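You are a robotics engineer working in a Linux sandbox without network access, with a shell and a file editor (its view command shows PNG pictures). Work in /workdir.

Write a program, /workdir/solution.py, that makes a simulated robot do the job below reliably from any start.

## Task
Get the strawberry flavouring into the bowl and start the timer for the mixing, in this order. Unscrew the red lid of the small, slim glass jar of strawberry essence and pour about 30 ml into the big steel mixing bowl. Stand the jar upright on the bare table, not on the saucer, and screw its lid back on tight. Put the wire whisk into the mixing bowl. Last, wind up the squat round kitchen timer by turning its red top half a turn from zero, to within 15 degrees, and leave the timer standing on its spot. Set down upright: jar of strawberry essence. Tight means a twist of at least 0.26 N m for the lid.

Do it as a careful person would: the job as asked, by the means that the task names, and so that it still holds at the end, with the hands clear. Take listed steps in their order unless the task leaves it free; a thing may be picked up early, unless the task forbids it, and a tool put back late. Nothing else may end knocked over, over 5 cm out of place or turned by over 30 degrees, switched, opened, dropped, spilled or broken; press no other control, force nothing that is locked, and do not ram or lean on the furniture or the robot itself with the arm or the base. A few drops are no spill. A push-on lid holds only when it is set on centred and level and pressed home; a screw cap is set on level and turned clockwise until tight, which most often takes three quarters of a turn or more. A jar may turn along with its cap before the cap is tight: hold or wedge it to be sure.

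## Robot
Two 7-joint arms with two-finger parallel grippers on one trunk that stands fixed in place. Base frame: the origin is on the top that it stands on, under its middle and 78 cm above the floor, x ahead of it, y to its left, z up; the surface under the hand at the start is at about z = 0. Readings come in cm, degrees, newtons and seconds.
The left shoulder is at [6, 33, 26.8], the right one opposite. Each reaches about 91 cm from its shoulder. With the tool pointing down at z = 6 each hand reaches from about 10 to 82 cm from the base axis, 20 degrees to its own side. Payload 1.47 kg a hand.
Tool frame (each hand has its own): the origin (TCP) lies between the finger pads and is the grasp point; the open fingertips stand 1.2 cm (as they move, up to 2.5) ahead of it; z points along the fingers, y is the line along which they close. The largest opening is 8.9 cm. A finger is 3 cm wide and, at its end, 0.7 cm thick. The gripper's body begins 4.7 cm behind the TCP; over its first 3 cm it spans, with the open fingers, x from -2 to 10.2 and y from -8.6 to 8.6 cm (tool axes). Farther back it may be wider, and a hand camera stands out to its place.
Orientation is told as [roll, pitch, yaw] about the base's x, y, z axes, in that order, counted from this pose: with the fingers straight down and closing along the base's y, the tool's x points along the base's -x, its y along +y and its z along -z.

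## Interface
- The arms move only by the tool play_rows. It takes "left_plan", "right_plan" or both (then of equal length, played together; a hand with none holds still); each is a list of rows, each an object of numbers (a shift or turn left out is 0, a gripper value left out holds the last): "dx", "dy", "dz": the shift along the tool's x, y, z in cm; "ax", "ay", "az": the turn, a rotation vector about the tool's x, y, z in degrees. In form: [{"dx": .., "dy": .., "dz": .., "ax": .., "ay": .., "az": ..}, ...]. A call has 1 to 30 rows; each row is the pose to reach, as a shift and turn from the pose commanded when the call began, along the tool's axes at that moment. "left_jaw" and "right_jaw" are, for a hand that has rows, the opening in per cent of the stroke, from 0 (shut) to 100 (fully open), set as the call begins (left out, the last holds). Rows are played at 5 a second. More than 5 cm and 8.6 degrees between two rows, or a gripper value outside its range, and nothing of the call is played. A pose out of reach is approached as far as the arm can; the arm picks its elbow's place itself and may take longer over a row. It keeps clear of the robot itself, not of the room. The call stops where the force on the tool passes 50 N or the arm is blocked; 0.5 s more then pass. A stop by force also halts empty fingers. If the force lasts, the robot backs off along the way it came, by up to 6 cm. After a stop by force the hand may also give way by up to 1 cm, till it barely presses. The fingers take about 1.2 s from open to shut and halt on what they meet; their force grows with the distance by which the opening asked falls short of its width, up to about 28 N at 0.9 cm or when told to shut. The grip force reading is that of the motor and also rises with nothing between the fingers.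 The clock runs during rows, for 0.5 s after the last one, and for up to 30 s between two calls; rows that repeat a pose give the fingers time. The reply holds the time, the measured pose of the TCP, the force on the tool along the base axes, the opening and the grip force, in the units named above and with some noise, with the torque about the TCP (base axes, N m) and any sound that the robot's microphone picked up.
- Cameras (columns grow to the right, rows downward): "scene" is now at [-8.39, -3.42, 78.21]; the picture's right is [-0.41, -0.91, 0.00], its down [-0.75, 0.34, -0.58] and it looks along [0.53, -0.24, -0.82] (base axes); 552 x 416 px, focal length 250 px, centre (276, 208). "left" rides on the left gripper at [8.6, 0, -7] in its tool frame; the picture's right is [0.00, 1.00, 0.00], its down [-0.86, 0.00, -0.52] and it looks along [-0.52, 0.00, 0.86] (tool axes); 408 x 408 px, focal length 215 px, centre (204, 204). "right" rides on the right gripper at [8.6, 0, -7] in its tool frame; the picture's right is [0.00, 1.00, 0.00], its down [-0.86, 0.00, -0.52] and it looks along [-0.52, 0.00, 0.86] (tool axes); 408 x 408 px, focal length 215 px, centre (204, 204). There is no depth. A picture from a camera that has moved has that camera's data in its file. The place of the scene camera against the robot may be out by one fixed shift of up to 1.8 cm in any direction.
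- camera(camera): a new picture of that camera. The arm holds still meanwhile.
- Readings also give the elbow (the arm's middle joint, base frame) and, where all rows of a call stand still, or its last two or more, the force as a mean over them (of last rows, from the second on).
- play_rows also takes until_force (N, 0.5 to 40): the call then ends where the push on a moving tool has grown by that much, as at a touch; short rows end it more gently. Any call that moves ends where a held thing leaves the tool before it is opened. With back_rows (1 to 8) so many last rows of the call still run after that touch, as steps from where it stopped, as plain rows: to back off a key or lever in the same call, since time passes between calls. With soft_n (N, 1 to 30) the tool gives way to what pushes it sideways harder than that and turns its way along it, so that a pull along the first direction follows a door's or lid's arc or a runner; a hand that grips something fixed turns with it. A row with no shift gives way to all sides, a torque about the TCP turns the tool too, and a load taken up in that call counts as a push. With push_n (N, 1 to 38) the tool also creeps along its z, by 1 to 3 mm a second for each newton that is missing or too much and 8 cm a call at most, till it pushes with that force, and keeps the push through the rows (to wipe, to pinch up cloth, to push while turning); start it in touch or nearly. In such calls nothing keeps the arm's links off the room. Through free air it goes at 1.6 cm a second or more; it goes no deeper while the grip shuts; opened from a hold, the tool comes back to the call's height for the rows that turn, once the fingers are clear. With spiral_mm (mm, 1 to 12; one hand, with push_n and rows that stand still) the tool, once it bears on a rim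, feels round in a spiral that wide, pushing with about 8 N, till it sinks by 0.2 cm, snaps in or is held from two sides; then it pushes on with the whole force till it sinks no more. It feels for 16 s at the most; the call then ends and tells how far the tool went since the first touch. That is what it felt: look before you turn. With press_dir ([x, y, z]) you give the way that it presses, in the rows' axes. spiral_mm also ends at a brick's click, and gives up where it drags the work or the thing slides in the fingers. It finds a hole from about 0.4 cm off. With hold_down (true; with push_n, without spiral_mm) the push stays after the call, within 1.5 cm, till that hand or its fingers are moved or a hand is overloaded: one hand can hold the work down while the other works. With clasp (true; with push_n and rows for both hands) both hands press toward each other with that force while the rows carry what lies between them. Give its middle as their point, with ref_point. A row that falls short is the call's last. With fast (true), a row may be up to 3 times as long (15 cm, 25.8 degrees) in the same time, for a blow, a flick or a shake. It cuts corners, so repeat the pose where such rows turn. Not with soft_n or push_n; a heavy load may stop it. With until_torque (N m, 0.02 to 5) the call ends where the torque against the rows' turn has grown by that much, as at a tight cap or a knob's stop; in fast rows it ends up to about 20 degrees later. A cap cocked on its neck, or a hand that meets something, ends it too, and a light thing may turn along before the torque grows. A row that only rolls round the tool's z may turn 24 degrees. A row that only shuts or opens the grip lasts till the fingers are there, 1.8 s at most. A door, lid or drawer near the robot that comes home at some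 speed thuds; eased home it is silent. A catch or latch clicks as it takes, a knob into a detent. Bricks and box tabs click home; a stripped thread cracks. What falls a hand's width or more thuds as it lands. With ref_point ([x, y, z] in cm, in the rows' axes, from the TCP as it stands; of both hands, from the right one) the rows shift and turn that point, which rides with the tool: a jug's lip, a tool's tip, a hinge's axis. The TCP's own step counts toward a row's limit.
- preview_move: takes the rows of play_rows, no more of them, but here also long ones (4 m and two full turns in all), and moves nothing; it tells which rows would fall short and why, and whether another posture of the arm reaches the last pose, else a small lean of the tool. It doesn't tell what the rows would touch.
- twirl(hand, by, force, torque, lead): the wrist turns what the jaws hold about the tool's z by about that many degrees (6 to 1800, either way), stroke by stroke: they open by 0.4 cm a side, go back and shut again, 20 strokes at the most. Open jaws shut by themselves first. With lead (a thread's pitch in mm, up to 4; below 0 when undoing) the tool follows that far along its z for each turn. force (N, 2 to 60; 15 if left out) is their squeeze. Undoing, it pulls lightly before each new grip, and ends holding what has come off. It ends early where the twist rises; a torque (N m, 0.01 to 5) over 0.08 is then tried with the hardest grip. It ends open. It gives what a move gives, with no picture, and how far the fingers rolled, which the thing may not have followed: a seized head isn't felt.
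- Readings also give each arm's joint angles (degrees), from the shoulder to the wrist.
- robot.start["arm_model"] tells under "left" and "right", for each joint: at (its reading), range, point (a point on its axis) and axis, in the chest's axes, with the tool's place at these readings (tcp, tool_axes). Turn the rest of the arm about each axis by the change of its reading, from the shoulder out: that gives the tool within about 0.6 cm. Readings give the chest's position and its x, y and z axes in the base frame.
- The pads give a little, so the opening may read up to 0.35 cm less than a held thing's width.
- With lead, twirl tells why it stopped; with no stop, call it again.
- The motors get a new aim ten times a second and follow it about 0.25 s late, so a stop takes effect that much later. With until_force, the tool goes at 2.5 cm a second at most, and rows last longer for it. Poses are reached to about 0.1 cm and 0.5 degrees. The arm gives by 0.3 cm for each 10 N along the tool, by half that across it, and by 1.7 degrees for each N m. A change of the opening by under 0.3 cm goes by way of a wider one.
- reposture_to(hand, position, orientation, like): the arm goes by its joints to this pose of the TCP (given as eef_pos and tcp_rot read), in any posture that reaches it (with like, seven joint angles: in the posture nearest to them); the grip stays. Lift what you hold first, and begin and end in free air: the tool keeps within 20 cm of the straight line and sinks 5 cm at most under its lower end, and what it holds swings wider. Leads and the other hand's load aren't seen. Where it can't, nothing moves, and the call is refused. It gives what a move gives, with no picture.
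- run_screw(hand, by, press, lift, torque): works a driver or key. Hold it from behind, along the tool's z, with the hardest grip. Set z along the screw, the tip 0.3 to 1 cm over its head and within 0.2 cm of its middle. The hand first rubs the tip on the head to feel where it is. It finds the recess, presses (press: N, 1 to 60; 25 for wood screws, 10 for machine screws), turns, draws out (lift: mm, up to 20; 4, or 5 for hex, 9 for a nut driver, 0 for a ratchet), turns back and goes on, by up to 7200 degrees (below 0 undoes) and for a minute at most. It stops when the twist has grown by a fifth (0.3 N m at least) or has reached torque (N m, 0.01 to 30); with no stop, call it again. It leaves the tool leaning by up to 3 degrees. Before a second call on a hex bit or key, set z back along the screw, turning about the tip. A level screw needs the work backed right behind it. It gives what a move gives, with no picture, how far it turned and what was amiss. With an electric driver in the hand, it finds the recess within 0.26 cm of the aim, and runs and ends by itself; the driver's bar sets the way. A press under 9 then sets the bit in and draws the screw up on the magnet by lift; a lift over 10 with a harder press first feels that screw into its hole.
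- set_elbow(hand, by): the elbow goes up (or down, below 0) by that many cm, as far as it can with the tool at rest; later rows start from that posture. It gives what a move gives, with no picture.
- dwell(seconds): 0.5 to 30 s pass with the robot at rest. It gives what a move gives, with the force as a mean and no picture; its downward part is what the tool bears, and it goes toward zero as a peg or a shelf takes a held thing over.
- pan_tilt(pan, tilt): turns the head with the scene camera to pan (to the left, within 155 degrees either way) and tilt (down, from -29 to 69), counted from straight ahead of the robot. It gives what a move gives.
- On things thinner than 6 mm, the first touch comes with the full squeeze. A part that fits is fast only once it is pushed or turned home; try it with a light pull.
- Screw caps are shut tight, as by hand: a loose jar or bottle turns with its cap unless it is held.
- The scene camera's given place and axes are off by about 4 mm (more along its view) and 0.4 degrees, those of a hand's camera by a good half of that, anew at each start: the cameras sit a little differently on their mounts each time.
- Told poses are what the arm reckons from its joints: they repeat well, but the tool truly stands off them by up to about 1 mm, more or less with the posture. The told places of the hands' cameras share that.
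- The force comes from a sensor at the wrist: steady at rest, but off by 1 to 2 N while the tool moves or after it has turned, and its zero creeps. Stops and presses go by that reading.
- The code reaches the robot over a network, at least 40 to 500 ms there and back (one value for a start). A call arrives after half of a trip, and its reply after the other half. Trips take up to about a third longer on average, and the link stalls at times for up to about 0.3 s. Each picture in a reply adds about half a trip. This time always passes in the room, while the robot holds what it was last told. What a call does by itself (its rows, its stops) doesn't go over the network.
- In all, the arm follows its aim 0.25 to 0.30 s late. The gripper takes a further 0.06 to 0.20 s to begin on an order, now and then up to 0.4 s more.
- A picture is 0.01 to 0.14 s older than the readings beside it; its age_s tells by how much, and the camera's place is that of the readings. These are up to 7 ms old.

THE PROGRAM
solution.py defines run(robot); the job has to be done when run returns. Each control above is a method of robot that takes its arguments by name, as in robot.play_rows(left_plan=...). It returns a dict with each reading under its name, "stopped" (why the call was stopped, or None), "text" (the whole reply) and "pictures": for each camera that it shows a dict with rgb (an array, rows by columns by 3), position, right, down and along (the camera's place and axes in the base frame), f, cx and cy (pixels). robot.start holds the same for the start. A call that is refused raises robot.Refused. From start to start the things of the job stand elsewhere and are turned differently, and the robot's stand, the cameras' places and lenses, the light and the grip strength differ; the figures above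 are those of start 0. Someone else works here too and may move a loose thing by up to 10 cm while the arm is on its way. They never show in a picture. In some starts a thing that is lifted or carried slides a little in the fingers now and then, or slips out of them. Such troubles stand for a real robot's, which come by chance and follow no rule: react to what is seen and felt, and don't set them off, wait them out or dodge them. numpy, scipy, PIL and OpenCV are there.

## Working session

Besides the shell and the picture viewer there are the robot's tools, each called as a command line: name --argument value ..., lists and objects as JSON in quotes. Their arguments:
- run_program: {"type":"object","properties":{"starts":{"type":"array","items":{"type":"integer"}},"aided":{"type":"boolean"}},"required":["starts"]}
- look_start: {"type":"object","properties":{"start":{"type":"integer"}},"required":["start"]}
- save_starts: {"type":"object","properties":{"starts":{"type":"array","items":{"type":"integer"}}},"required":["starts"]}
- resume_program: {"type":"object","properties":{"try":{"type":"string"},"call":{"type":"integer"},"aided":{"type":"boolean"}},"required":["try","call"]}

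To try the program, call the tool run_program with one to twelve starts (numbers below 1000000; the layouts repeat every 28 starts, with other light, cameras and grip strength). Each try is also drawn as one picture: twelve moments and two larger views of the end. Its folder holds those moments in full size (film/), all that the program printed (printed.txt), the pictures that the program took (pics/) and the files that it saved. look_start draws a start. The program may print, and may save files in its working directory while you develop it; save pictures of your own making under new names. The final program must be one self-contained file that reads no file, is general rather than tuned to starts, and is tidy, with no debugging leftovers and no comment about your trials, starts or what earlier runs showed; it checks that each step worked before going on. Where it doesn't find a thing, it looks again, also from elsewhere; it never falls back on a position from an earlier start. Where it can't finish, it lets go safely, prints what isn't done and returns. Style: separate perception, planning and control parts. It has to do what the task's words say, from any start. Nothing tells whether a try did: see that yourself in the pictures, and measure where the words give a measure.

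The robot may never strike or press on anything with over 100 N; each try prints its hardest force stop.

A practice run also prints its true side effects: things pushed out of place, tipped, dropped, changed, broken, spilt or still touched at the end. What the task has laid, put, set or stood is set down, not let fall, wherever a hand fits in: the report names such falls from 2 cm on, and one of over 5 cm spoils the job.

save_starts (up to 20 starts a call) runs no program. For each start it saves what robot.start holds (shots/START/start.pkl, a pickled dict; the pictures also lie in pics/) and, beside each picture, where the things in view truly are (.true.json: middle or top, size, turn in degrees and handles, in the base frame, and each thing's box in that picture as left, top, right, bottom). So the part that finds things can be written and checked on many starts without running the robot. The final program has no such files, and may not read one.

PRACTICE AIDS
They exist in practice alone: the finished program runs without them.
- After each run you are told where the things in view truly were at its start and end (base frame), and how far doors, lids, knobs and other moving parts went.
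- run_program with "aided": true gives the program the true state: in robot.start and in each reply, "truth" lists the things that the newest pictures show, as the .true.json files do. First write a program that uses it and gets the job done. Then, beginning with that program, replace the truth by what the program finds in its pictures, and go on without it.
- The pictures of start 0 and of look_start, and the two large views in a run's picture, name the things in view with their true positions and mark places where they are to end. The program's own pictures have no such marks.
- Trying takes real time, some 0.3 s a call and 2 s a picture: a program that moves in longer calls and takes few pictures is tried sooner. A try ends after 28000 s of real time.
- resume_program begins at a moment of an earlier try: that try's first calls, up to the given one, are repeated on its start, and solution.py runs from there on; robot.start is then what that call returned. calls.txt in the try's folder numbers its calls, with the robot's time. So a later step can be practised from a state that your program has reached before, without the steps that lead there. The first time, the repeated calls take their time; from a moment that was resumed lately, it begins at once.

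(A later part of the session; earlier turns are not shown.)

```bash
cd /workdir; sed -n 830,1260p solution.py
```

```text
def holding_choices(table, holder, turner, bearings):
    """Spots and bearings for holding the jar with room round the hand, the best first."""
    posts, spots = table.obstacles("jar"), sheet(SHARED_AREA, 0.0, 1.5).reshape(-1, 3)
    spots = spots[within(spots, TABLE, [(table.timer, 11), (table.saucer, 11.5), (table.bowl, BOWL_RADIUS + 6),
                                        (table.whisk[0], 12), (turner.shoulder, 24)])]
    known, choices = table.posts("jar"), []
    for spot in spots:
        if post_gap(np.array([[*spot, JAR_RADIUS]]), posts) < 2.5:
            continue
        nearby = posts[norm(posts[:, :2] - spot[:2], axis=1) < 40 + posts[:, 2]]
        cost = (0.04 * gap(spot, table.jar) + 0.25 * carrying_way(table.jar, spot, known)[:, 2].max()
                + 0.15 * max(0, 31 - gap(spot, turner.shoulder)) + 0.3 * max(0, 14 - gap(spot, table.timer)))
        for bearing in bearings:
            if 28 < gap(spot - 25 * heading(bearing), holder.shoulder) < 57:
                free = holding_room(spot, bearing, nearby)
                if free > 0.8:
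                    choices.append((cost - min(free, 3.5), spot, bearing))
    return [choice[1:] for choice in sorted(choices, key=lambda choice: choice[0])]


def descent(linkage, entry, waypoints, opening, posts, bodies):
    """The posture at the entry and the arm's balls at the end of a way that it has room for, or None."""
    for posture in linkage.postures(entry)[:1]:
        track = linkage.follow(between(entry, waypoints, 6, 10), posture)
        if track and all(room(linkage.balls(q, opening), posts, bodies) > 0.8 for q in track):
            return posture, linkage.balls(track[-1], opening, play=1.2)
    return None


def holds(table, holder, turner, bearings):
    """The ways for an arm to hold the jar from the side on a bare spot, each with the balls of that arm."""
    posts, bodies = table.obstacles("jar"), np.vstack([parked_balls(turner), trunk_balls()])
    for spot, bearing in holding_choices(table, holder, turner, bearings)[:150]:
        back = holding_pose(spot, bearing, HOLD_BACK)
        way = descent(holder, shifted(back, HOVER_HEIGHT * UP), [back, holding_pose(spot, bearing)],
                      2 * JAR_RADIUS, posts, bodies)
        if way:
            yield Hold(spot, bearing, way[0]), way[1]


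def plan_hold(table, holder, turner):
    """A bare spot on which one hand can hold the jar from the side while the other works its lid from above."""
    best, span = None, 0
    for rank, (hold, balls) in enumerate(holds(table, holder, turner, range(-180, -89, 10))):
        roll = plan_lid_roll(table, "jar", turner, balls, at(hold.spot, CAPPED_HEIGHT))
        if roll and roll.first - roll.last > span:
            best, span = hold, roll.first - roll.last
        if span >= (50 if rank < 20 else 30):
            break
    return best


def lying_grasp(toppled, lean):
    """The hand from above on the body of the lying jar, placed on it as a hand that holds it upright."""
    middle, bearing = toppled
    R = sideways(bearing, 90 + lean)
    return Pose(middle + (HOLD_HEIGHT - CAPPED_HEIGHT / 2) * heading(bearing) - HOLD_DEPTH * R[:, 2], R)


def plan_raise(table, linkages):
    """Which hand picks up the toppled jar, with what lean, and where it stands it; or None."""
    for lean in (HOLD_DIP, HOLD_DIP - 8):
        grasp = lying_grasp(table.toppled, lean)
        for hand, other in (HANDS, HANDS[::-1]):
            bodies = np.vstack([parked_balls(linkages[other]), trunk_balls()])
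            way = descent(linkages[hand], Pose(at(grasp.p, HOVER_HEIGHT), grasp.R), [grasp], LYING_OPENING,
                          table.posts("jar", "saucer"), bodies)
            stand = way and next(holds(table, linkages[hand], linkages[other], range(-180, 180, 20)), None)
            if stand:
                return RaisePlan(hand, lean, way[0], stand[0])
    return None


def plan_lid_roll(table, name, linkage, other_arm, top=None, need=1.0):
    """The roll for a hand on the lid, be that on the jar or laid aside; or None."""
    point = (getattr(table, name) if top is None else top) + LID_GRIP * UP
    spans = (90, 75, 65, 55, 45, 35) if name == "jar" else (270, 180, 120, 90, 60, 35)
    posts = table.obstacles(name, "saucer" if table.floor(point) else name)
    return plan_roll(linkage, point, LID_OPENING, posts, np.vstack([other_arm, trunk_balls()]), spans, need)


def sweeping(start, first, end, last):
    """Poses of a hand that points down as it goes from place to place and from yaw to yaw."""
    return [Pose(place, downward(yaw)) for place, yaw in zip(np.linspace(start, end, 5), np.linspace(first, last, 5))]


def plan_lid_spot(table, linkage, start, joints, other_arm):
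    """The way to above a spot for the lid, on the empty saucer or else on the bare table; or None."""
    posts, bodies = table.obstacles(), np.vstack([other_arm, trunk_balls()])
    spots = sheet(LID_AREA, 0.0, 3.0).reshape(-1, 3)
    spots = [spot for spot in spots[within(spots, TABLE, [(linkage.shoulder, 23), (table.jar, 10)])]
             if post_gap(np.array([[*spot, LID_RADIUS]]), posts) > 3.5]
    first = linkage.yaw(start, joints)
    for spot in [table.saucer] + sorted(spots, key=partial(gap, start.p))[:30]:
        roll = plan_lid_roll(table, "lid", linkage, other_arm, at(spot, table.floor(spot) + LID_HEIGHT))
        if roll:
            last = np.clip(first, roll.last + 15, roll.first - 15)
            way = sweeping(start.p, first, at(spot, start.p[2]), last)
            track = linkage.follow(between(start, way, 4, 10), joints)
            if track and min(ball_gap(linkage.balls(q, LID_OPENING), bodies) for q in track) > 0.8:
                return way
    return None


def watching_pose(linkage, bowl):
    """The right hand beside and above the bowl, where its camera sees the rim and the floor."""
    return doorway(linkage, Pose(at(bowl, 38) + [-6, -20, 0], downward(75)))


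def pouring_poses(bowl, bearing, tilts):
    """The holding hand as it tips the jar to its left, with the lip over the bowl and the foot above its rim."""
    upright = holding_pose(np.zeros(3), bearing)
    left = heading(bearing + 90)
    lip = JAR_HEIGHT * UP + MOUTH_RADIUS * left - upright.p
    poses = []
    for tilt in tilts:
        tip = turn(-tilt * heading(bearing))
        target = at(bowl, POUR_HEIGHT + max(0.0, 14 * math.cos(math.radians(tilt)) - 4)) - 2 * left
        poses.append(Pose(target - tip @ lip, tip @ upright.R))
    return poses


def plan_pour(table, linkage, start, joints, other_arm):
    """The bearing of the hand for pouring: one that its joints allow, with the wrist on the near side; or None."""
    posts, bodies, choices = table.obstacles("jar", "bowl"), np.vstack([other_arm, trunk_balls()]), []
    for bearing in range(-120, -29, 5):
        track = linkage.follow(between(start, pouring_poses(table.bowl, bearing, (0, 35, 70, POUR_TILT + 3)), 6, 15),
                               joints)
        if track is not None:
            bend = min(q[5] for q in track)
            free = min(room(linkage.balls(q, 2 * JAR_RADIUS), posts, bodies) for q in track)
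            if free > 2 and bend > 20:
                swing = max(-70 - bearing, 0.1 * (bearing + 70))
                choices.append((max(0, 50 - bend) + swing + 5 * max(0, 5 - free), bearing))
    return min(choices)[1] if choices else None


def whisk_grasp(whisk, dip):
    """The hand on the rear half of the handle, its fingertips just clear of what the handle rests on."""
    (middle, axis), lean = whisk, math.radians(90 - dip)
    R = sideways(azimuth(axis), dip + WHISK_PITCH - math.degrees(math.asin(axis[2])))
    height = 0.12 - HANDLE_RADIUS + finger_reach(2 * HANDLE_RADIUS) * math.cos(lean) + 1.5 * math.sin(lean)
    return Pose(middle - 1.6 * axis - R[:, 2] * height / math.cos(lean), R)


def freer_side(pose, posts):
    """The unit vector to that side of the hand where it has more room."""
    hand, across = hand_balls(WHISK_OPENING), pose.R[:, 1]
    return max((across, -across), key=lambda side: post_gap(placed(hand, shifted(pose, 4 * side - 3 * UP)), posts))


def from_under_rim(balls, bowl):
    """The shift that takes these balls out from under the bowl's flank; none where they are clear of it."""
    ball = min(balls, key=lambda ball: gap(ball, bowl) - ball[3])
    overhang = max(0.0, BOWL_RADIUS + 1.0 + ball[3] - gap(ball, bowl))
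    return overhang * (heading(azimuth(ball[:3] - bowl)) + UP / 2)


def whisk_route(whisk, dip, bowl, bearing):
    """The hand's way with the whisk: off the table, over the bowl, head down, and onto the bowl's floor and rim."""
    grasp, (middle, axis) = whisk_grasp(whisk, dip), whisk
    back = -heading(azimuth(axis))
    drawn = shifted(grasp, 3 * UP + 4 * back + from_under_rim(whisk_balls(middle + 4 * back, axis), bowl))
    resting = whisk_grasp(whisk_in_bowl(bowl, bearing), dip)
    over = at(resting.p, CARRY_HEIGHT)
    raised = Pose(at(drawn.p + 3 * back, CARRY_HEIGHT), drawn.R)
    return [drawn, raised, Pose(over, sideways(bearing, dip)), Pose(over, resting.R), resting]


def whisk_cost(table, linkage, dip, posture, bearing, bodies):
    """How awkward it is to take the whisk to the bowl in this way, or None where it cannot be done."""
    grasp = whisk_grasp(table.whisk, dip)
    path = between(Pose(at(grasp.p, HOVER_HEIGHT), grasp.R),
                   [grasp] + whisk_route(table.whisk, dip, table.bowl, bearing), 9, 20)
    track = linkage.follow(path, posture)
    if track is None or min(q[5] for q in track) < 12:
        return None
    posts = table.posts("whisk", "bowl", "saucer")
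    free = min(room(linkage.balls(q, WHISK_OPENING), posts, bodies) for q in track)
    stretch = max(norm(pose.p - 25 * pose.R[:, 2] - linkage.shoulder) for pose in path)
    handle = min(gap(ball, table.timer) for ball in whisk_balls(*whisk_in_bowl(table.bowl, bearing)))
    beside = post_gap(placed(hand_balls(WHISK_OPENING), grasp), np.array([post(table.bowl, *Table.SIZES["bowl"])]))
    if free < 1.5 or beside < -1.0:
        return None
    return (2 * max(0, stretch - 57) + 3 * max(0, 15 - handle) + 3 * max(0, 4 - min(free, beside)) + 0.1 * (90 - dip)
            + 0.03 * abs(wrap(bearing - azimuth(table.whisk[1]))))


def plan_whisk(table, linkages):
    """Which hand takes the whisk, how steeply, and which way its head will point in the bowl; or None."""
    choices = []
    for hand, other in (HANDS, HANDS[::-1]):
        linkage, bodies = linkages[hand], np.vstack([parked_balls(linkages[other]), trunk_balls()])
        toward = azimuth(table.bowl - linkage.shoulder)
        for dip in (75, 65, 55, 47):
            grasp = whisk_grasp(table.whisk, dip)
            for posture in linkage.postures(Pose(at(grasp.p, HOVER_HEIGHT), grasp.R))[:1]:
                for bearing in toward + np.arange(-50, 51, 25):
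                    cost = whisk_cost(table, linkage, dip, posture, bearing, bodies)
                    if cost is not None:
                        choices.append((cost, WhiskPlan(hand, dip, posture, bearing)))
    return min(choices, key=lambda choice: choice[0])[1] if choices else None


def plan_timer(table, linkages):
    """The hand and the roll that wind the timer in the fewest strokes, or None."""
    point, posts = table.timer + TIMER_GRIP * UP, table.posts("timer")
    order = sorted((HANDS, HANDS[::-1]), key=lambda pair: abs(gap(point, linkages[pair[0]].shoulder) - 38))
    for span, need in ((185, 2.0), (95, 2.0), (65, 1.5), (50, 1.0), (35, 0.3), (25, 0.3), (25, -1.2)):
        for hand, other in order:
            bodies = np.vstack([parked_balls(linkages[other]), trunk_balls()])
            roll = plan_roll(linkages[hand], point, TIMER_OPENING, posts, bodies, [span], need)
            if roll and gap(point, linkages[hand].shoulder) > 23:
                return hand, roll
    return None


# ---------------------------------------------------------------- control: arms


class Arm:
    """One arm. Poses are absolute; aim is the pose that was last commanded, load the width of what is held."""

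    def __init__(self, rig, hand):
        self.rig, self.hand = rig, hand
        self.linkage = Linkage(rig.robot.start, hand)
        self.aim, self.load = self.pose, 0.0

    @property
    def other(self):
        return next(arm for arm in self.rig.arms.values() if arm is not self)

    @property
    def pose(self):
        return pose_in(self.rig.reading, self.hand)

    @property
    def joints(self):
        return np.array(self.rig.reading[self.hand + "_joint angles"], float)

    @property
    def yaw(self):
        return self.linkage.yaw(self.pose, self.joints)

    @property
    def opening(self):
        return self.rig.reading[self.hand + "_gripper_width"]

    @property
    def force(self):
        """The force on the tool, as a mean where the call gives one."""
        reading = self.rig.reading
        return np.array(reading.get(self.hand + "_mean force") or reading[self.hand + "_wrist_force"], float)

    @property
    def twist(self):
        """Counter-clockwise torque on the tool about the vertical."""
        return self.rig.reading[self.hand + "_moment"][2]

    def balls(self):
        return self.linkage.balls(self.joints, self.opening)

    def off(self, pose):
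        """How far the tool is from a pose, in cm and degrees."""
        now = self.pose
        return norm(now.p - pose.p), norm(rotvec(now.R.T @ pose.R))

    def play(self, poses, opening=None, **options):
        """Plays the poses as rows and tells why they were stopped, or None."""
        options = {name: value for name, value in options.items() if value is not None}
        hand, other = hand_balls(self.opening), self.other.balls()
        if min(ball_gap(placed(hand, pose), other) for pose in poses) < -0.5:
            return "the other arm is in the way"
        if opening is not None:
            self.load = 0.0
            options[self.hand + "_jaw"] = min(100.0, 100.0 * opening / FULL_OPENING)
        for first in range(0, len(poses), 30):
            part, (p, R) = poses[first:first + 30], self.aim
            rows = [dict(zip(("dx", "dy", "dz", "ax", "ay", "az"),
                             np.r_[R.T @ (pose.p - p), rotvec(R.T @ pose.R)].tolist())) for pose in part]
            stopped = self.rig.call("play_rows", **{self.hand + "_plan": rows}, **options)
            if self.opening < self.load / 2 or self.load and "left the tool" in (stopped or ""):
                self.set_fingers(self.load + 1.2)
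                raise Slipped(f"the {self.hand} hand lost what it held")
            if stopped:
                return stopped
            self.aim = part[-1]
            distance, angle = self.off(self.aim)
            if distance > 1.2 or angle > 4:
                self.aim = self.pose
                return f"{distance:.1f} cm and {angle:.0f} degrees short"
        return None

    def attempt(self, *waypoints, step=3.0, angle=7.0, rest=0, **options):
        poses = between(self.aim, waypoints, step, angle)
        return self.play(poses + poses[-1:] * rest, **options)

    def move(self, *waypoints, **options):
        stopped = self.attempt(*waypoints, **options)
        if stopped:
            raise Trouble(f"the {self.hand} hand did not get to its place ({stopped})")

    def swivel(self, yaw, point):
        """Rolls the open hand, which points down, to a yaw, and then sets it at the point."""
        by = yaw - self.linkage.yaw(self.aim, self.joints)
        spins = np.linspace(0, by, 1 + math.ceil(abs(by) / 20))
        poses = [Pose(self.aim.p, self.aim.R @ turn(-spin * UP)) for spin in spins]
        stopped = self.play(poses[1:] + between(poses[-1], [Pose(point, downward(yaw))] * 2, 2, 7))
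        if stopped:
            raise Trouble(f"the {self.hand} hand could not roll ({stopped})")

    def press(self, force):
        """Bears down with this force on what the fingers hold, and gives way to the sides."""
        slack = self.force
        for _ in range(4):
            excess = self.force - slack - force * UP
            if norm(excess) > 1.5:
                self.move(shifted(self.aim, np.clip(excess * (0.025, 0.025, 0.04), -0.4, 0.4)), rest=2)

    def feel_down(self, depth, force=3.0):
        """Sinks by up to depth cm and tells whether it touched."""
        return self.attempt(shifted(self.aim, -depth * UP), step=0.2, until_force=force) is not None

    def feel_round(self, width):
        """Presses what the hand holds into a fit that is up to width cm off."""
        self.play([self.aim] * 2, push_n=8, spiral_mm=10 * width)
        self.aim = self.pose

    def set_fingers(self, opening):
        self.play([self.aim], opening=opening)

    def grip(self, width):
        """Shuts the fingers and tells whether a thing of this width is between them."""
        self.set_fingers(0.0)
        self.load = width if self.holds(width) else 0.0
        return self.holds(width)

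    def holds(self, width):
        return width - 0.45 < self.opening < width + 0.3

    def hover(self):
        """Goes straight up, clear of the things."""
        if self.aim.p[2] < HOVER_HEIGHT - 0.5:
            self.move(Pose(at(self.aim.p, HOVER_HEIGHT), self.aim.R))

    def rise(self):
        """Goes up to the travelling height, drawing in where the reach asks for it."""
        self.hover()
        if self.aim.p[2] < TRAVEL_HEIGHT - 2:
            self.move(doorway(self.linkage, self.aim), step=4.0)

    def fly(self, pose, posture=None, opening=FULL_OPENING):
        """Takes the hand over everything on the table to a pose above it. With no opening, the grip stays."""
        entry = doorway(self.linkage, pose)
        if posture is None:
            posture = next(iter(self.linkage.postures(entry)), None)
        if posture is None:
            raise Trouble(f"the {self.hand} arm cannot reach {np.round(pose.p)}")
        self.rise()
        like = self.linkage.solve(entry, posture)
        self.reposture(entry, posture if like is None else like)
        self.move(pose, step=4.0, rest=1, opening=opening, until_force=15 if pose.p[2] < entry.p[2] - 2 else None)

    def reposture(self, pose, like):
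        angles = Rotation.from_matrix(pose.R @ FINGERS_DOWN).as_euler("xyz", degrees=True)
        stopped = self.rig.call("reposture_to", hand=self.hand, position=pose.p.tolist(),
                                orientation=angles.tolist(), like=like.tolist())
        self.aim = self.pose
        if stopped:
            raise Trouble(f"the {self.hand} arm was stopped on its way ({stopped})")

    def let_go(self):
        """Sets down what the hand still holds, opens the fingers and rises."""
        if self.load:
            self.feel_down(self.aim.p[2])
        self.set_fingers(self.opening + 3)
        self.rise()

    def park(self):
        if np.abs(self.joints - PARKED).max() > 10:
            self.rise()
            self.reposture(self.linkage.forward(PARKED)[0], PARKED)

    def look(self):
        """The view from this hand. The other arm is left in it, as it may be behind what is looked at."""
        return self.rig.look(self.hand, [self])


class Rig:
    """The robot with its newest reading."""

    def __init__(self, robot):
        self.robot, self.reading = robot, robot.start
        self.arms = {hand: Arm(self, hand) for hand in HANDS}

    def call(self, name, **arguments):
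        try:
            self.reading = getattr(self.robot, name)(**arguments)
        except self.robot.Refused as refusal:
            raise Trouble(f"{name} was refused ({refusal})") from refusal
        if self.reading["stopped"]:
            for arm in self.arms.values():
                arm.aim = arm.pose
        return self.reading["stopped"]

    def look(self, camera, hiding=None):
        picture = self.robot.camera(camera=camera)["pictures"][camera]
        return View(picture, np.vstack([arm.balls() for arm in hiding or self.arms.values()]))


# ---------------------------------------------------------------- control: the job

STATIONS = [                          # where the hands look from
    {"left": ((22, 20, 38), downward(0)), "right": ((22, -20, 38), downward(0))},
    {"left": ((52, 14, 38), sideways(-10, 82)), "right": ((54, -18, 38), sideways(10, 82))},
    {"left": ((58, 20, 38), sideways(0, 68)), "right": ((44, -24, 38), sideways(50, 80))},
    {"left": ((36, 16, 38), downward(90)), "right": ((36, -16, 38), downward(-90))},
]
RINGS = {"jar": LID_RINGS, "lid": LID_RINGS, "timer": TIMER_RINGS}
ATTEMPTS = 7
SNUG, TIGHT_ENOUGH, TIGHT = 0.16, 0.3, 0.42     # twists on the lid
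WINDING, WINDING_PUSH = 182.5, 12.0             # the push keeps the timer's base from turning along


def lower_jar(arm, hold):
    """Takes the held jar to its spot and sinks until it stands, however far it may have slid."""
    pose = holding_pose(hold.spot, hold.bearing)
    arm.move(shifted(pose, JAR_LIFT * UP), shifted(pose, 6 * UP), step=2, angle=4, rest=2)
    if not arm.feel_down(8.0):
        raise Trouble("the jar did not meet the table")
```

```bash
cd /workdir; sed -n 1260,1560p solution.py
```

```text
        raise Trouble("the jar did not meet the table")


def release_jar(arm, hold):
    """Opens the holding hand, and draws it back from the jar and up."""
    back = holding_pose(hold.spot, hold.bearing, HOLD_BACK)
    arm.set_fingers(JAR_OPENING)
    arm.move(Pose(at(back.p, arm.aim.p[2]), back.R), step=1.0)
    arm.move(shifted(back, HOVER_HEIGHT * UP))


def release_whisk(arm):
    arm.set_fingers(3.6)
    arm.move(shifted(arm.aim, -7 * arm.aim.R[:, 2]), step=1.0)


def reseat_whisk(arm, grasp):
    """Takes hold of a whisk that has fallen into the bowl, lifts it clear and sets it down on floor and rim."""
    above, deep = (shifted(grasp, depth * grasp.R[:, 2]) for depth in (-7.0, 0.8))
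    if arm.linkage.follow(between(arm.aim, [above, deep], 6, 15), arm.joints):
        arm.move(above, rest=1, opening=WHISK_OPENING + 2)
        arm.attempt(deep, step=0.5, rest=1, until_force=4)
        with contextlib.suppress(Slipped):
            if arm.grip(2 * HANDLE_RADIUS):
                arm.move(shifted(arm.aim, 6 * UP), step=0.8, rest=2)
                arm.feel_down(7.5, 2.0)
        release_whisk(arm)


class Job:
    """The left hand holds the jar and pours, the right one turns the lid; either takes the whisk and the timer."""

    def __init__(self, robot):
        self.rig, self.table = Rig(robot), Table()
        self.arms = self.rig.arms
        self.holder, self.turner = self.arms["left"], self.arms["right"]
        self.linkages = {hand: arm.linkage for hand, arm in self.arms.items()}
        self.hold = self.roll = self.neck = None

    def insist(self, name, step):
        """Repeats a step that gives nothing, or loses its thing, until it has worked."""
        for _ in range(ATTEMPTS):
            try:
                result = step()
                if result:
                    return result
            except Lost as loss:
                if not self.search(name):
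                    raise Trouble(f"the {name} is not to be seen") from loss
        raise Trouble(f"{ATTEMPTS} attempts with the {name} did not work out")

    def give_up(self):
        """Sets down what the hands hold and takes them away."""
        steps = [self.turner.let_go, self.turner.park, self.holder.let_go]
        if self.holder.load and self.neck is not None and self.holder.aim.p[2] > BOWL_HEIGHT:
            steps.insert(2, partial(lower_jar, self.holder, self.hold))
        for step in steps:
            with contextlib.suppress(Trouble):
                step()

    # ------------------------------------------------ looking

    def look_from(self, station):
        """Views from the head and from the free hands, as far as these can get to the station."""
        free = [arm for arm in self.arms.values() if not arm.load]
        for arm in free:
            place, R = station[arm.hand]
            with contextlib.suppress(Trouble):
                arm.fly(Pose(np.array(place, float), R))
        return [self.rig.look(camera) for camera in [arm.hand for arm in free] + ["scene"] * (station is STATIONS[0])]

    def survey(self):
        """Finds all things, from as many stations as it takes."""
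        views = self.look_from(STATIONS[0])
        for station in STATIONS[1:]:
            views += self.look_from(station)
            if self.table.saucer is None:
                self.table.jar = None
            for name in self.table.missing():
                self.table.spot(name, views, FAR)
            if not self.table.missing():
                robot = [post(linkage.shoulder, 8, 0) for linkage in self.linkages.values()] + [post((0, 0), 6, 0)]
                self.table.clutter = find_clutter(views, np.vstack([self.table.posts(), robot]))
                return
        raise Trouble("not found: " + ", ".join(self.table.missing()))

    def search(self, name):
        """Looks all over the table for a thing that is not where it was, and tells whether it was seen."""
        for arm in self.arms.values():
            if not arm.load:
                arm.park()
        views = self.look_from(STATIONS[0])
        for station in STATIONS[1:]:
            views += self.look_from(station)
            if name == "jar" and self.table.spot_toppled(views, FAR) or self.table.spot(name, views, FAR):
                return True
        return False

    def sight(self, arm, name):
        """The middle of a red top as the hand's camera sees it, or None."""
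        view = arm.look()
        top = fit_red_top(view, getattr(self.table, name), RINGS[name])
        if top is None:
            rough = self.table.find(name, [view], getattr(self.table, name))
            if rough is not None:
                top = fit_red_top(view, at(rough, getattr(self.table, name)[2]), RINGS[name])
        return top

    def close_in(self, arm, name, roll, yaw, height, opening):
        """Lowers the open hand round a red top, and tells whether that was where the roll was planned for."""
        planned, sightings = getattr(self.table, name), {}
        above, span = at(planned, HOVER_HEIGHT), min(roll.first - roll.last, 90)
        arm.fly(Pose(above, downward(roll.first)), roll.posture, opening)
        for share in (0, 1, 0.5):
            if len(sightings) < 2:
                arm.swivel(roll.first - share * span, above)
                if (seen := self.sight(arm, name)) is not None:
                    sightings[arm.yaw] = seen
        if len(sightings) < 2:
            raise Lost(f"the {name} is not where it was")
        top, bias = without_bias(list(sightings.values()), list(sightings))
        self.table.put(name, top if norm(bias) < 1.0 else seen)
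        if norm(bias) > 1.0 or gap(top, planned) > 1.5:
            return False
        arm.swivel(yaw, top + (height + 3) * UP)
        seen = self.sight(arm, name)
        if seen is not None and gap(seen, top + turn(yaw * UP) @ bias) < 0.75:
            if not arm.attempt(Pose(top + height * UP, downward(yaw)), step=0.5, rest=2, until_force=6):
                return True
        arm.hover()
        return False

    def locate_bowl(self, *arms):
        """Finds the bowl anew from these hands and the head, and tells how far it is from its last place."""
        before = self.table.bowl
        views = [self.rig.look(camera) for camera in [arm.hand for arm in arms] + ["scene"]]
        if not (self.table.spot("bowl", views) or self.table.spot("bowl", views, FAR) or self.search("bowl")):
            raise Trouble("the bowl is not to be seen")
        return gap(before, self.table.bowl)

    # ------------------------------------------------ holding the jar

    def find_hold(self):
        self.hold = plan_hold(self.table, self.holder.linkage, self.turner.linkage)
        if self.hold is None:
            raise Trouble("no bare spot with room to hold the jar")

    def raise_jar(self):
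        """Stands the shut jar up if it has toppled, and tells whether it stands."""
        table = self.table
        if table.toppled is None:
            return True
        plan = plan_raise(table, self.linkages)
        if plan is None:
            raise Trouble("no room to pick up the toppled jar")
        arm, planned = self.arms[plan.hand], lying_grasp(table.toppled, plan.lean)
        arm.other.park()
        arm.fly(Pose(at(planned.p, HOVER_HEIGHT), planned.R), plan.posture)
        if not table.spot_toppled([arm.look()]):
            raise Lost("the jar does not lie where it did")
        grasp = lying_grasp(table.toppled, plan.lean)
        if strayed(planned, grasp):
            return False
        arm.move(shifted(grasp, 6 * UP), rest=3, opening=LYING_OPENING)
        arm.attempt(grasp, step=0.4, rest=1, until_force=5)
        if arm.pose.p[2] > grasp.p[2] + 1.0 or not arm.grip(2 * JAR_RADIUS):
            arm.set_fingers(LYING_OPENING)
            arm.hover()
            return False
        arm.move(shifted(arm.aim, 6 * UP), step=1.0)
        arm.fly(shifted(holding_pose(*plan.stand[:2]), HOVER_HEIGHT * UP), plan.stand.posture, None)
        table.put("jar", plan.stand.spot)
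        table.toppled = None
        lower_jar(arm, plan.stand)
        release_jar(arm, plan.stand)
        return self.jar_stands(arm)

    def jar_stands(self, arm):
        seen = self.sight(arm, "jar")
        if seen is None:
            raise Lost("the jar is not seen standing")
        self.table.put("jar", seen)
        return True

    def move_jar(self):
        """Takes the jar by its lid to a bare spot where it can be held from the side."""
        table = self.table
        for arm in (self.turner, self.holder):
            roll = plan_lid_roll(table, "jar", arm.linkage, parked_balls(arm.other.linkage))
            if roll and gap(table.jar, arm.linkage.shoulder) > 21:
                break
        else:
            raise Trouble("no room to take the jar by its lid")
        arm.other.park()
        reached = self.close_in(arm, "jar", roll, roll.last, LID_GRIP - 0.2, LID_OPENING + 1)
        table.refresh([arm.look(), self.rig.look("scene")], "saucer", "timer", "bowl")
        if not reached:
            return False
        self.find_hold()
        carried = arm.grip(2 * LID_RADIUS)
        if carried:
            way = carrying_way(table.jar, self.hold.spot, table.posts("jar")) + (CAPPED_HEIGHT + LID_GRIP) * UP
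            arm.move(*[Pose(place, arm.aim.R) for place in way], step=1.2, rest=1)
            carried = arm.feel_down(arm.aim.p[2] - CAPPED_HEIGHT + 0.2) and arm.holds(2 * LID_RADIUS)
            table.put("jar", self.hold.spot)
        arm.set_fingers(LID_OPENING + 1)
        arm.hover()
        return carried

    def hold_jar(self):
        """Takes the shut jar by its body."""
        arm, (spot, bearing, posture) = self.holder, self.hold
        back = holding_pose(spot, bearing, HOLD_BACK)
        self.turner.park()
        arm.fly(shifted(back, HOVER_HEIGHT * UP), posture, JAR_OPENING)
        for height in (9.0, 0.0):
            stopped = arm.attempt(shifted(back, height * UP), rest=1, until_force=None if height else 8)
            seen = self.sight(arm, "jar")
            if stopped or seen is None or gap(seen, spot) > 1.2:
                break
        else:
            if self.clasp_jar():
                return True
        release_jar(arm, self.hold)
        if seen is not None:
            self.table.put("jar", seen)
        return False

    def clasp_jar(self):
        stopped = self.holder.attempt(holding_pose(self.hold.spot, self.hold.bearing), step=0.5, rest=2, until_force=8)
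        return not stopped and self.holder.grip(2 * JAR_RADIUS)

    def regrip_jar(self):
        """Lets the open jar stand by itself and takes it anew, so that it is upright and at its place in the hand."""
        for _ in range(3):
            self.holder.set_fingers(JAR_OPENING)
            if not self.clasp_jar():
                raise Trouble("the open jar does not stand between the fingers")
            mouth = fit_neck(self.holder.look(), self.neck, self.hold.spot)
            self.table.put("jar", self.hold.spot if mouth is None else mouth)
            if gap(self.table.jar, self.hold.spot) < 0.8:
                return
            self.hold = self.hold._replace(spot=at(mouth, 0.0))

    # ------------------------------------------------ the lid

    def lid_is_on(self):
        share = lid_share(self.holder.look(), self.table.jar)
        return share > 0.4

    def plan_turning(self):
        for need in (1.0, 0.5, 0.0):
            self.roll = plan_lid_roll(self.table, "jar", self.turner.linkage, self.holder.balls(), need=need)
            if self.roll:
                return self.roll
        raise Trouble("no room to turn the lid")

    def reach_lid(self):
        roll = self.plan_turning()
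        return self.close_in(self.turner, "jar", roll, roll.last, LID_GRIP, LID_OPENING)

    def regrip_lid(self, point, yaw):
        arm = self.turner
        arm.set_fingers(LID_OPENING)
        arm.swivel(yaw, point)
        if not arm.grip(2 * LID_RADIUS):
            raise Trouble(f"the fingers shut to {arm.opening:.1f} cm instead of on the lid")

    def unscrew(self):
        """Turns the lid stroke by stroke, until a light pull finds it free, and lifts it off."""
        arm, (first, last, _), point = self.turner, self.roll, self.table.jar + LID_GRIP * UP
        for turned in np.arange(first - last, 900, first - last):
            self.regrip_lid(point, last)
            stroke = rolling(point, last, first, 5, THREAD_PITCH)
            if arm.play(stroke + stroke[-1:] * 2):
                raise Trouble("the lid would not turn")
            point, slack = stroke[-1].p, arm.force[2]
            if turned > 180:
                arm.move(shifted(stroke[-1], 0.4 * UP), step=0.15, rest=3)
                if arm.force[2] > slack - 2.5 and not arm.attempt(shifted(stroke[-1], 2 * UP), step=0.3, until_force=8):
                    arm.move(shifted(stroke[-1], LID_LIFT * UP), step=1.0)
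                    return
                arm.move(stroke[-1])
        raise Trouble("the lid does not come off")

    def lay_lid(self):
        arm = self.turner
        way = plan_lid_spot(self.table, arm.linkage, arm.aim, arm.joints, self.holder.balls())
        if way is None:
            raise Trouble("no free spot for the lid")
        spot, R = way[-1]
        arm.move(*way, Pose(at(spot, LID_HEIGHT + LID_GRIP + 2.5), R), step=1.5, rest=1)
        arm.feel_down(3.0)
        arm.set_fingers(LID_OPENING + 1)
        self.table.put("lid", spot)

    def take_lid_off(self):
        """Unscrews the lid and lays it aside. One that has fallen is looked for when it is needed."""
        self.insist("jar", self.reach_lid)
        with contextlib.suppress(Slipped):
            self.unscrew()
```

```bash
cd /workdir; sed -n 1560,1830p solution.py
```

```text
            self.unscrew()
            self.lay_lid()
        self.turner.hover()
        return not self.lid_is_on()

    def take_lid(self):
        """Picks the lid up, with the hand turned as nearly as it can be as it will be over the jar."""
        arm, goal = self.turner, self.plan_turning()
        if self.table.lid is None:
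            raise Lost("the lid has fallen")
        roll = plan_lid_roll(self.table, "lid", arm.linkage, self.holder.balls())
        if roll is None:
            raise Trouble("no room to pick up the lid")
        if not self.close_in(arm, "lid", roll, np.clip(goal.first, roll.last, roll.first), LID_GRIP, LID_OPENING + 1):
            return False
        if arm.grip(2 * LID_RADIUS):
            self.table.lid = None
            return True
        arm.let_go()
        return False

    def seat_lid(self):
        """Carries the lid to the jar and feels it down over the neck."""
        arm, seat = self.turner, self.table.jar + (LOOSE_LID + LID_GRIP) * UP
        yaw = np.clip(arm.yaw, self.roll.last, self.roll.first)
        arm.move(*sweeping(at(arm.aim.p, seat[2] + LID_LIFT), arm.yaw, seat + LID_LIFT * UP, yaw), step=1.5)
        for width in (0.4, 0.7, 1.0):
            arm.move(Pose(seat + 2.6 * UP, downward(yaw)), step=1.0, rest=2)
            arm.feel_down(3.2, 4.0)
            if arm.pose.p[2] > seat[2] + 0.4:
                arm.feel_round(width)
            if arm.pose.p[2] < seat[2] + 0.5:
                arm.set_fingers(LID_OPENING + 1)
                return
        arm.move(Pose(seat + LID_LIFT * UP, downward(yaw)))
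        self.lay_lid()

    def set_lid_on(self):
        self.insist("lid", self.take_lid)
        with contextlib.suppress(Slipped):
            self.seat_lid()
        self.turner.hover()
        if self.lid_is_on():
            return True
        self.regrip_jar()
        return False

    def tighten(self, point):
        """Turns the snug lid on in small steps, and tells the greatest twist that it took."""
        arm, twist = self.turner, 0.0
        self.regrip_lid(point, self.roll.first)
        slack = arm.twist
        for pose in rolling(point, self.roll.first, self.roll.last, 3):
            if twist < TIGHT:
                arm.move(pose, rest=1)
                twist = max(twist, arm.twist - slack)
        return twist

    def screw(self):
        """Screws the loose lid on, and tells whether it got tight. One that binds early is cocked."""
        arm, (first, last, _), turned = self.turner, self.roll, 0.0
        while turned < 720:
            point = self.table.jar + UP * (LID_GRIP + LOOSE_LID - THREAD_PITCH * turned / 360)
            self.regrip_lid(point, first)
            bound = arm.play(rolling(point - 0.12 * UP, first, last, 4, THREAD_PITCH), until_torque=SNUG)
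            turned += max(first - arm.yaw, 20.0)
            if bound and turned < 120:
                return False
            if bound and self.tighten(point) > TIGHT_ENOUGH:
                return True
        return False

    def screw_lid_on(self):
        if not self.set_lid_on():
            return False
        self.insist("jar", self.reach_lid)
        tight = self.screw()
        self.turner.set_fingers(LID_OPENING)
        self.turner.hover()
        if not tight:
            self.insist("jar", self.take_lid_off)
        return tight

    # ------------------------------------------------ the essence

    def open_jar(self):
        self.insist("jar", lambda: self.raise_jar() and self.move_jar() and self.hold_jar())
        self.insist("jar", self.take_lid_off)
        self.neck = neck_patterns(self.holder.look(), at(self.table.jar, JAR_HEIGHT)[None])[0]

    def lift_jar(self):
        """Lifts the open jar, and tells whether its body is still in the fingers."""
        arm, raised = self.holder, shifted(holding_pose(self.hold.spot, self.hold.bearing), JAR_LIFT * UP)
        with contextlib.suppress(Slipped):
            if not arm.attempt(raised, step=1.0, rest=1) and arm.holds(2 * JAR_RADIUS):
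                return True
            arm.feel_down(JAR_LIFT + 1)
        self.regrip_jar()
        return False

    def tip_jar(self):
        """Pours, once the bowl is seen under the jar, and tells whether the essence is seen in the bowl."""
        arm, bowl = self.holder, self.table.bowl
        bearing = plan_pour(self.table, arm.linkage, arm.aim, arm.joints, self.turner.balls())
        if bearing is None:
            raise Trouble("the bowl is out of reach for pouring")
        arm.move(*pouring_poses(bowl, bearing, [0]), step=2, angle=4, rest=3)
        if self.locate_bowl(arm, self.turner) > 2.0:
            return False
        tilts = [*range(5, 70, 5), *np.linspace(70, POUR_TILT, 16)]
        stopped = arm.play(pouring_poses(bowl, bearing, tilts))
        if not stopped:
            self.rig.call("dwell", seconds=5.0)
        arm.move(*pouring_poses(bowl, bearing, (70, 50, 25, 0) if not stopped else [0]), step=2, angle=6, rest=10)
        share = puddle_share(self.rig.look(self.turner.hand), self.table.bowl)
        return not stopped and share > 0.2

    def pour(self):
        self.turner.fly(watching_pose(self.turner.linkage, self.table.bowl))
        self.locate_bowl(self.turner)
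        self.insist("jar", self.lift_jar)
        try:
            if not any(self.tip_jar() for _ in range(3)):
                raise Trouble("no essence is seen in the bowl")
        except Slipped as slip:
            raise Trouble("the open jar fell out of the hand") from slip

    def stand_jar(self):
        table = self.table
        table.refresh([self.rig.look(camera) for camera in (self.turner.hand, "scene")], "timer")
        if holding_room(self.hold.spot, self.hold.bearing, table.posts("jar")) < 0.3:
            self.find_hold()
        with contextlib.suppress(Slipped):
            lower_jar(self.holder, self.hold)
        self.regrip_jar()

    def close_jar(self):
        self.insist("lid", self.screw_lid_on)
        self.turner.park()
        release_jar(self.holder, self.hold)
        if self.sight(self.holder, "jar") is None:
            if not self.search("jar"):
                raise Trouble("the shut jar is not to be seen")
            self.insist("jar", self.raise_jar)

    # ------------------------------------------------ the whisk

    def straddle_whisk(self, arm, dip):
        """Lowers the fingers beside the handle. Where a neighbour stops them, they nudge the whisk away from it."""
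        table = self.table
        away = freer_side(arm.aim, table.obstacles("whisk"))
        for nudge in (0.45, 0.9, 0.9, 0.0):
            if not arm.attempt(whisk_grasp(table.whisk, dip), step=0.4, rest=1, until_force=5):
                return True
            arm.move(shifted(arm.aim, nudge * away + 0.1 * UP), step=0.3, rest=1)
            table.whisk = table.whisk[0] + nudge * away, table.whisk[1]
        return False

    def take_whisk(self):
        """Grips the whisk's handle and gives the plan for it, or None."""
        table = self.table
        plan = plan_whisk(table, self.linkages)
        if plan is None:
            raise Trouble("neither hand can take the whisk to the bowl")
        arm, planned = self.arms[plan.hand], whisk_grasp(table.whisk, plan.dip)
        arm.other.park()
        arm.fly(Pose(at(planned.p, HOVER_HEIGHT), planned.R), plan.posture)
        for height in (11.0, 6.0):
            if not table.spot("whisk", [arm.look()]):
                raise Lost("the whisk is not where it was")
            grasp = whisk_grasp(table.whisk, plan.dip)
            if strayed(planned, grasp):
                return None
            arm.move(Pose(at(grasp.p, height), grasp.R), rest=1, opening=FULL_OPENING if height > 6 else WHISK_OPENING)
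        if self.straddle_whisk(arm, plan.dip) and arm.grip(2 * HANDLE_RADIUS):
            return plan
        arm.set_fingers(WHISK_OPENING)
        arm.hover()
        raise Lost("the fingers missed the whisk's handle")

    def lay_whisk(self, arm, plan):
        """Takes the held whisk into the bowl and lets go. Tells whether it was still held when it met the floor."""
        route = whisk_route(self.table.whisk, plan.dip, self.table.bowl, plan.bearing)
        arm.move(route[0], step=1.0)
        arm.move(route[1], step=2.0)
        with contextlib.suppress(Slipped):
            arm.move(route[2], step=2.0, angle=4, rest=3)
            self.locate_bowl(arm)
            route = whisk_route(self.table.whisk, plan.dip, self.table.bowl, plan.bearing)
            arm.move(*route[2:4], shifted(route[4], 4.5 * UP), step=1.5, angle=4, rest=1)
            arm.feel_down(6.0, 2.0)
        held = bool(arm.load)
        release_whisk(arm)
        self.table.whisk = whisk_in_bowl(self.table.bowl, plan.bearing)
        return held

    def whisk_leans(self, arm, plan):
        """Looks down into the bowl, and tells whether the whisk leans in it."""
        table = self.table
        over = whisk_route(table.whisk, plan.dip, table.bowl, plan.bearing)[2]
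        for height in (4.0, 10.0):
            arm.attempt(shifted(over, height * UP), opening=FULL_OPENING, rest=2)
            if leaning := find_leaning_whisk(arm.look(), table.bowl):
                table.whisk = leaning
                return True
        return False

    def carry_whisk(self):
        """Takes the whisk from the table and leaves it in the bowl. If it is not seen there, it is looked for."""
        plan = self.take_whisk()
        if plan is None:
            return False
        arm = self.arms[plan.hand]
        if not self.lay_whisk(arm, plan):
            if not self.whisk_leans(arm, plan):
                raise Lost("the whisk has fallen beside the bowl")
            reseat_whisk(arm, whisk_grasp(self.table.whisk, plan.dip))
        return self.whisk_leans(arm, plan) or not self.search("whisk")

    def place_whisk(self):
        self.insist("whisk", self.carry_whisk)

    # ------------------------------------------------ the timer

    def reach_timer(self):
        plan = plan_timer(self.table, self.linkages)
        if plan is None:
            raise Trouble("no room to take the timer")
        arm, roll = self.arms[plan[0]], plan[1]
        arm.other.park()
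        return (arm, roll) if self.close_in(arm, "timer", roll, roll.first, TIMER_GRIP, TIMER_OPENING) else None

    def wind_timer(self):
        """Turns the top clockwise in as few strokes as there is room for, counting by the hand's measured roll."""
        arm, (first, last, _) = self.insist("timer", self.reach_timer)
        point, left = self.table.timer + TIMER_GRIP * UP, WINDING
        while left > 4:
            arm.swivel(first, point)
            if not arm.grip(2 * TIMER_RADIUS):
                raise Trouble(f"the fingers shut to {arm.opening:.1f} cm instead of on the timer")
            start = arm.yaw
            arm.press(WINDING_PUSH)
            stroke = rolling(arm.aim.p, first, start - left / math.ceil((left - 1) / (first - last)), 7.5)
            arm.play(stroke + stroke[-1:] * 2)
            arm.move(Pose(point, arm.aim.R))
            if start - arm.yaw < 2 or not arm.holds(2 * TIMER_RADIUS):
                raise Trouble("the timer's top does not turn")
            left -= start - arm.yaw
            arm.set_fingers(TIMER_OPENING)
        arm.hover()
        seen = self.sight(arm, "timer")
        arm.rise()
        if seen is None or gap(seen, point) > 3.0:
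            raise Trouble("the timer is not seen standing on its spot")


def run(robot):
    job = Job(robot)
    steps = [("find the things", job.survey), ("unscrew the lid", job.open_jar), ("pour the essence", job.pour),
             ("stand the jar", job.stand_jar), ("screw the lid on", job.close_jar),
             ("put the whisk into the bowl", job.place_whisk), ("wind the timer", job.wind_timer)]
    for done, (_, step) in enumerate(steps):
        try:
            step()
        except Trouble as trouble:
            job.give_up()
            print(f"Stopped: {trouble}. Not done: " + "; ".join(name for name, _ in steps[done:]) + ".")
            return
```

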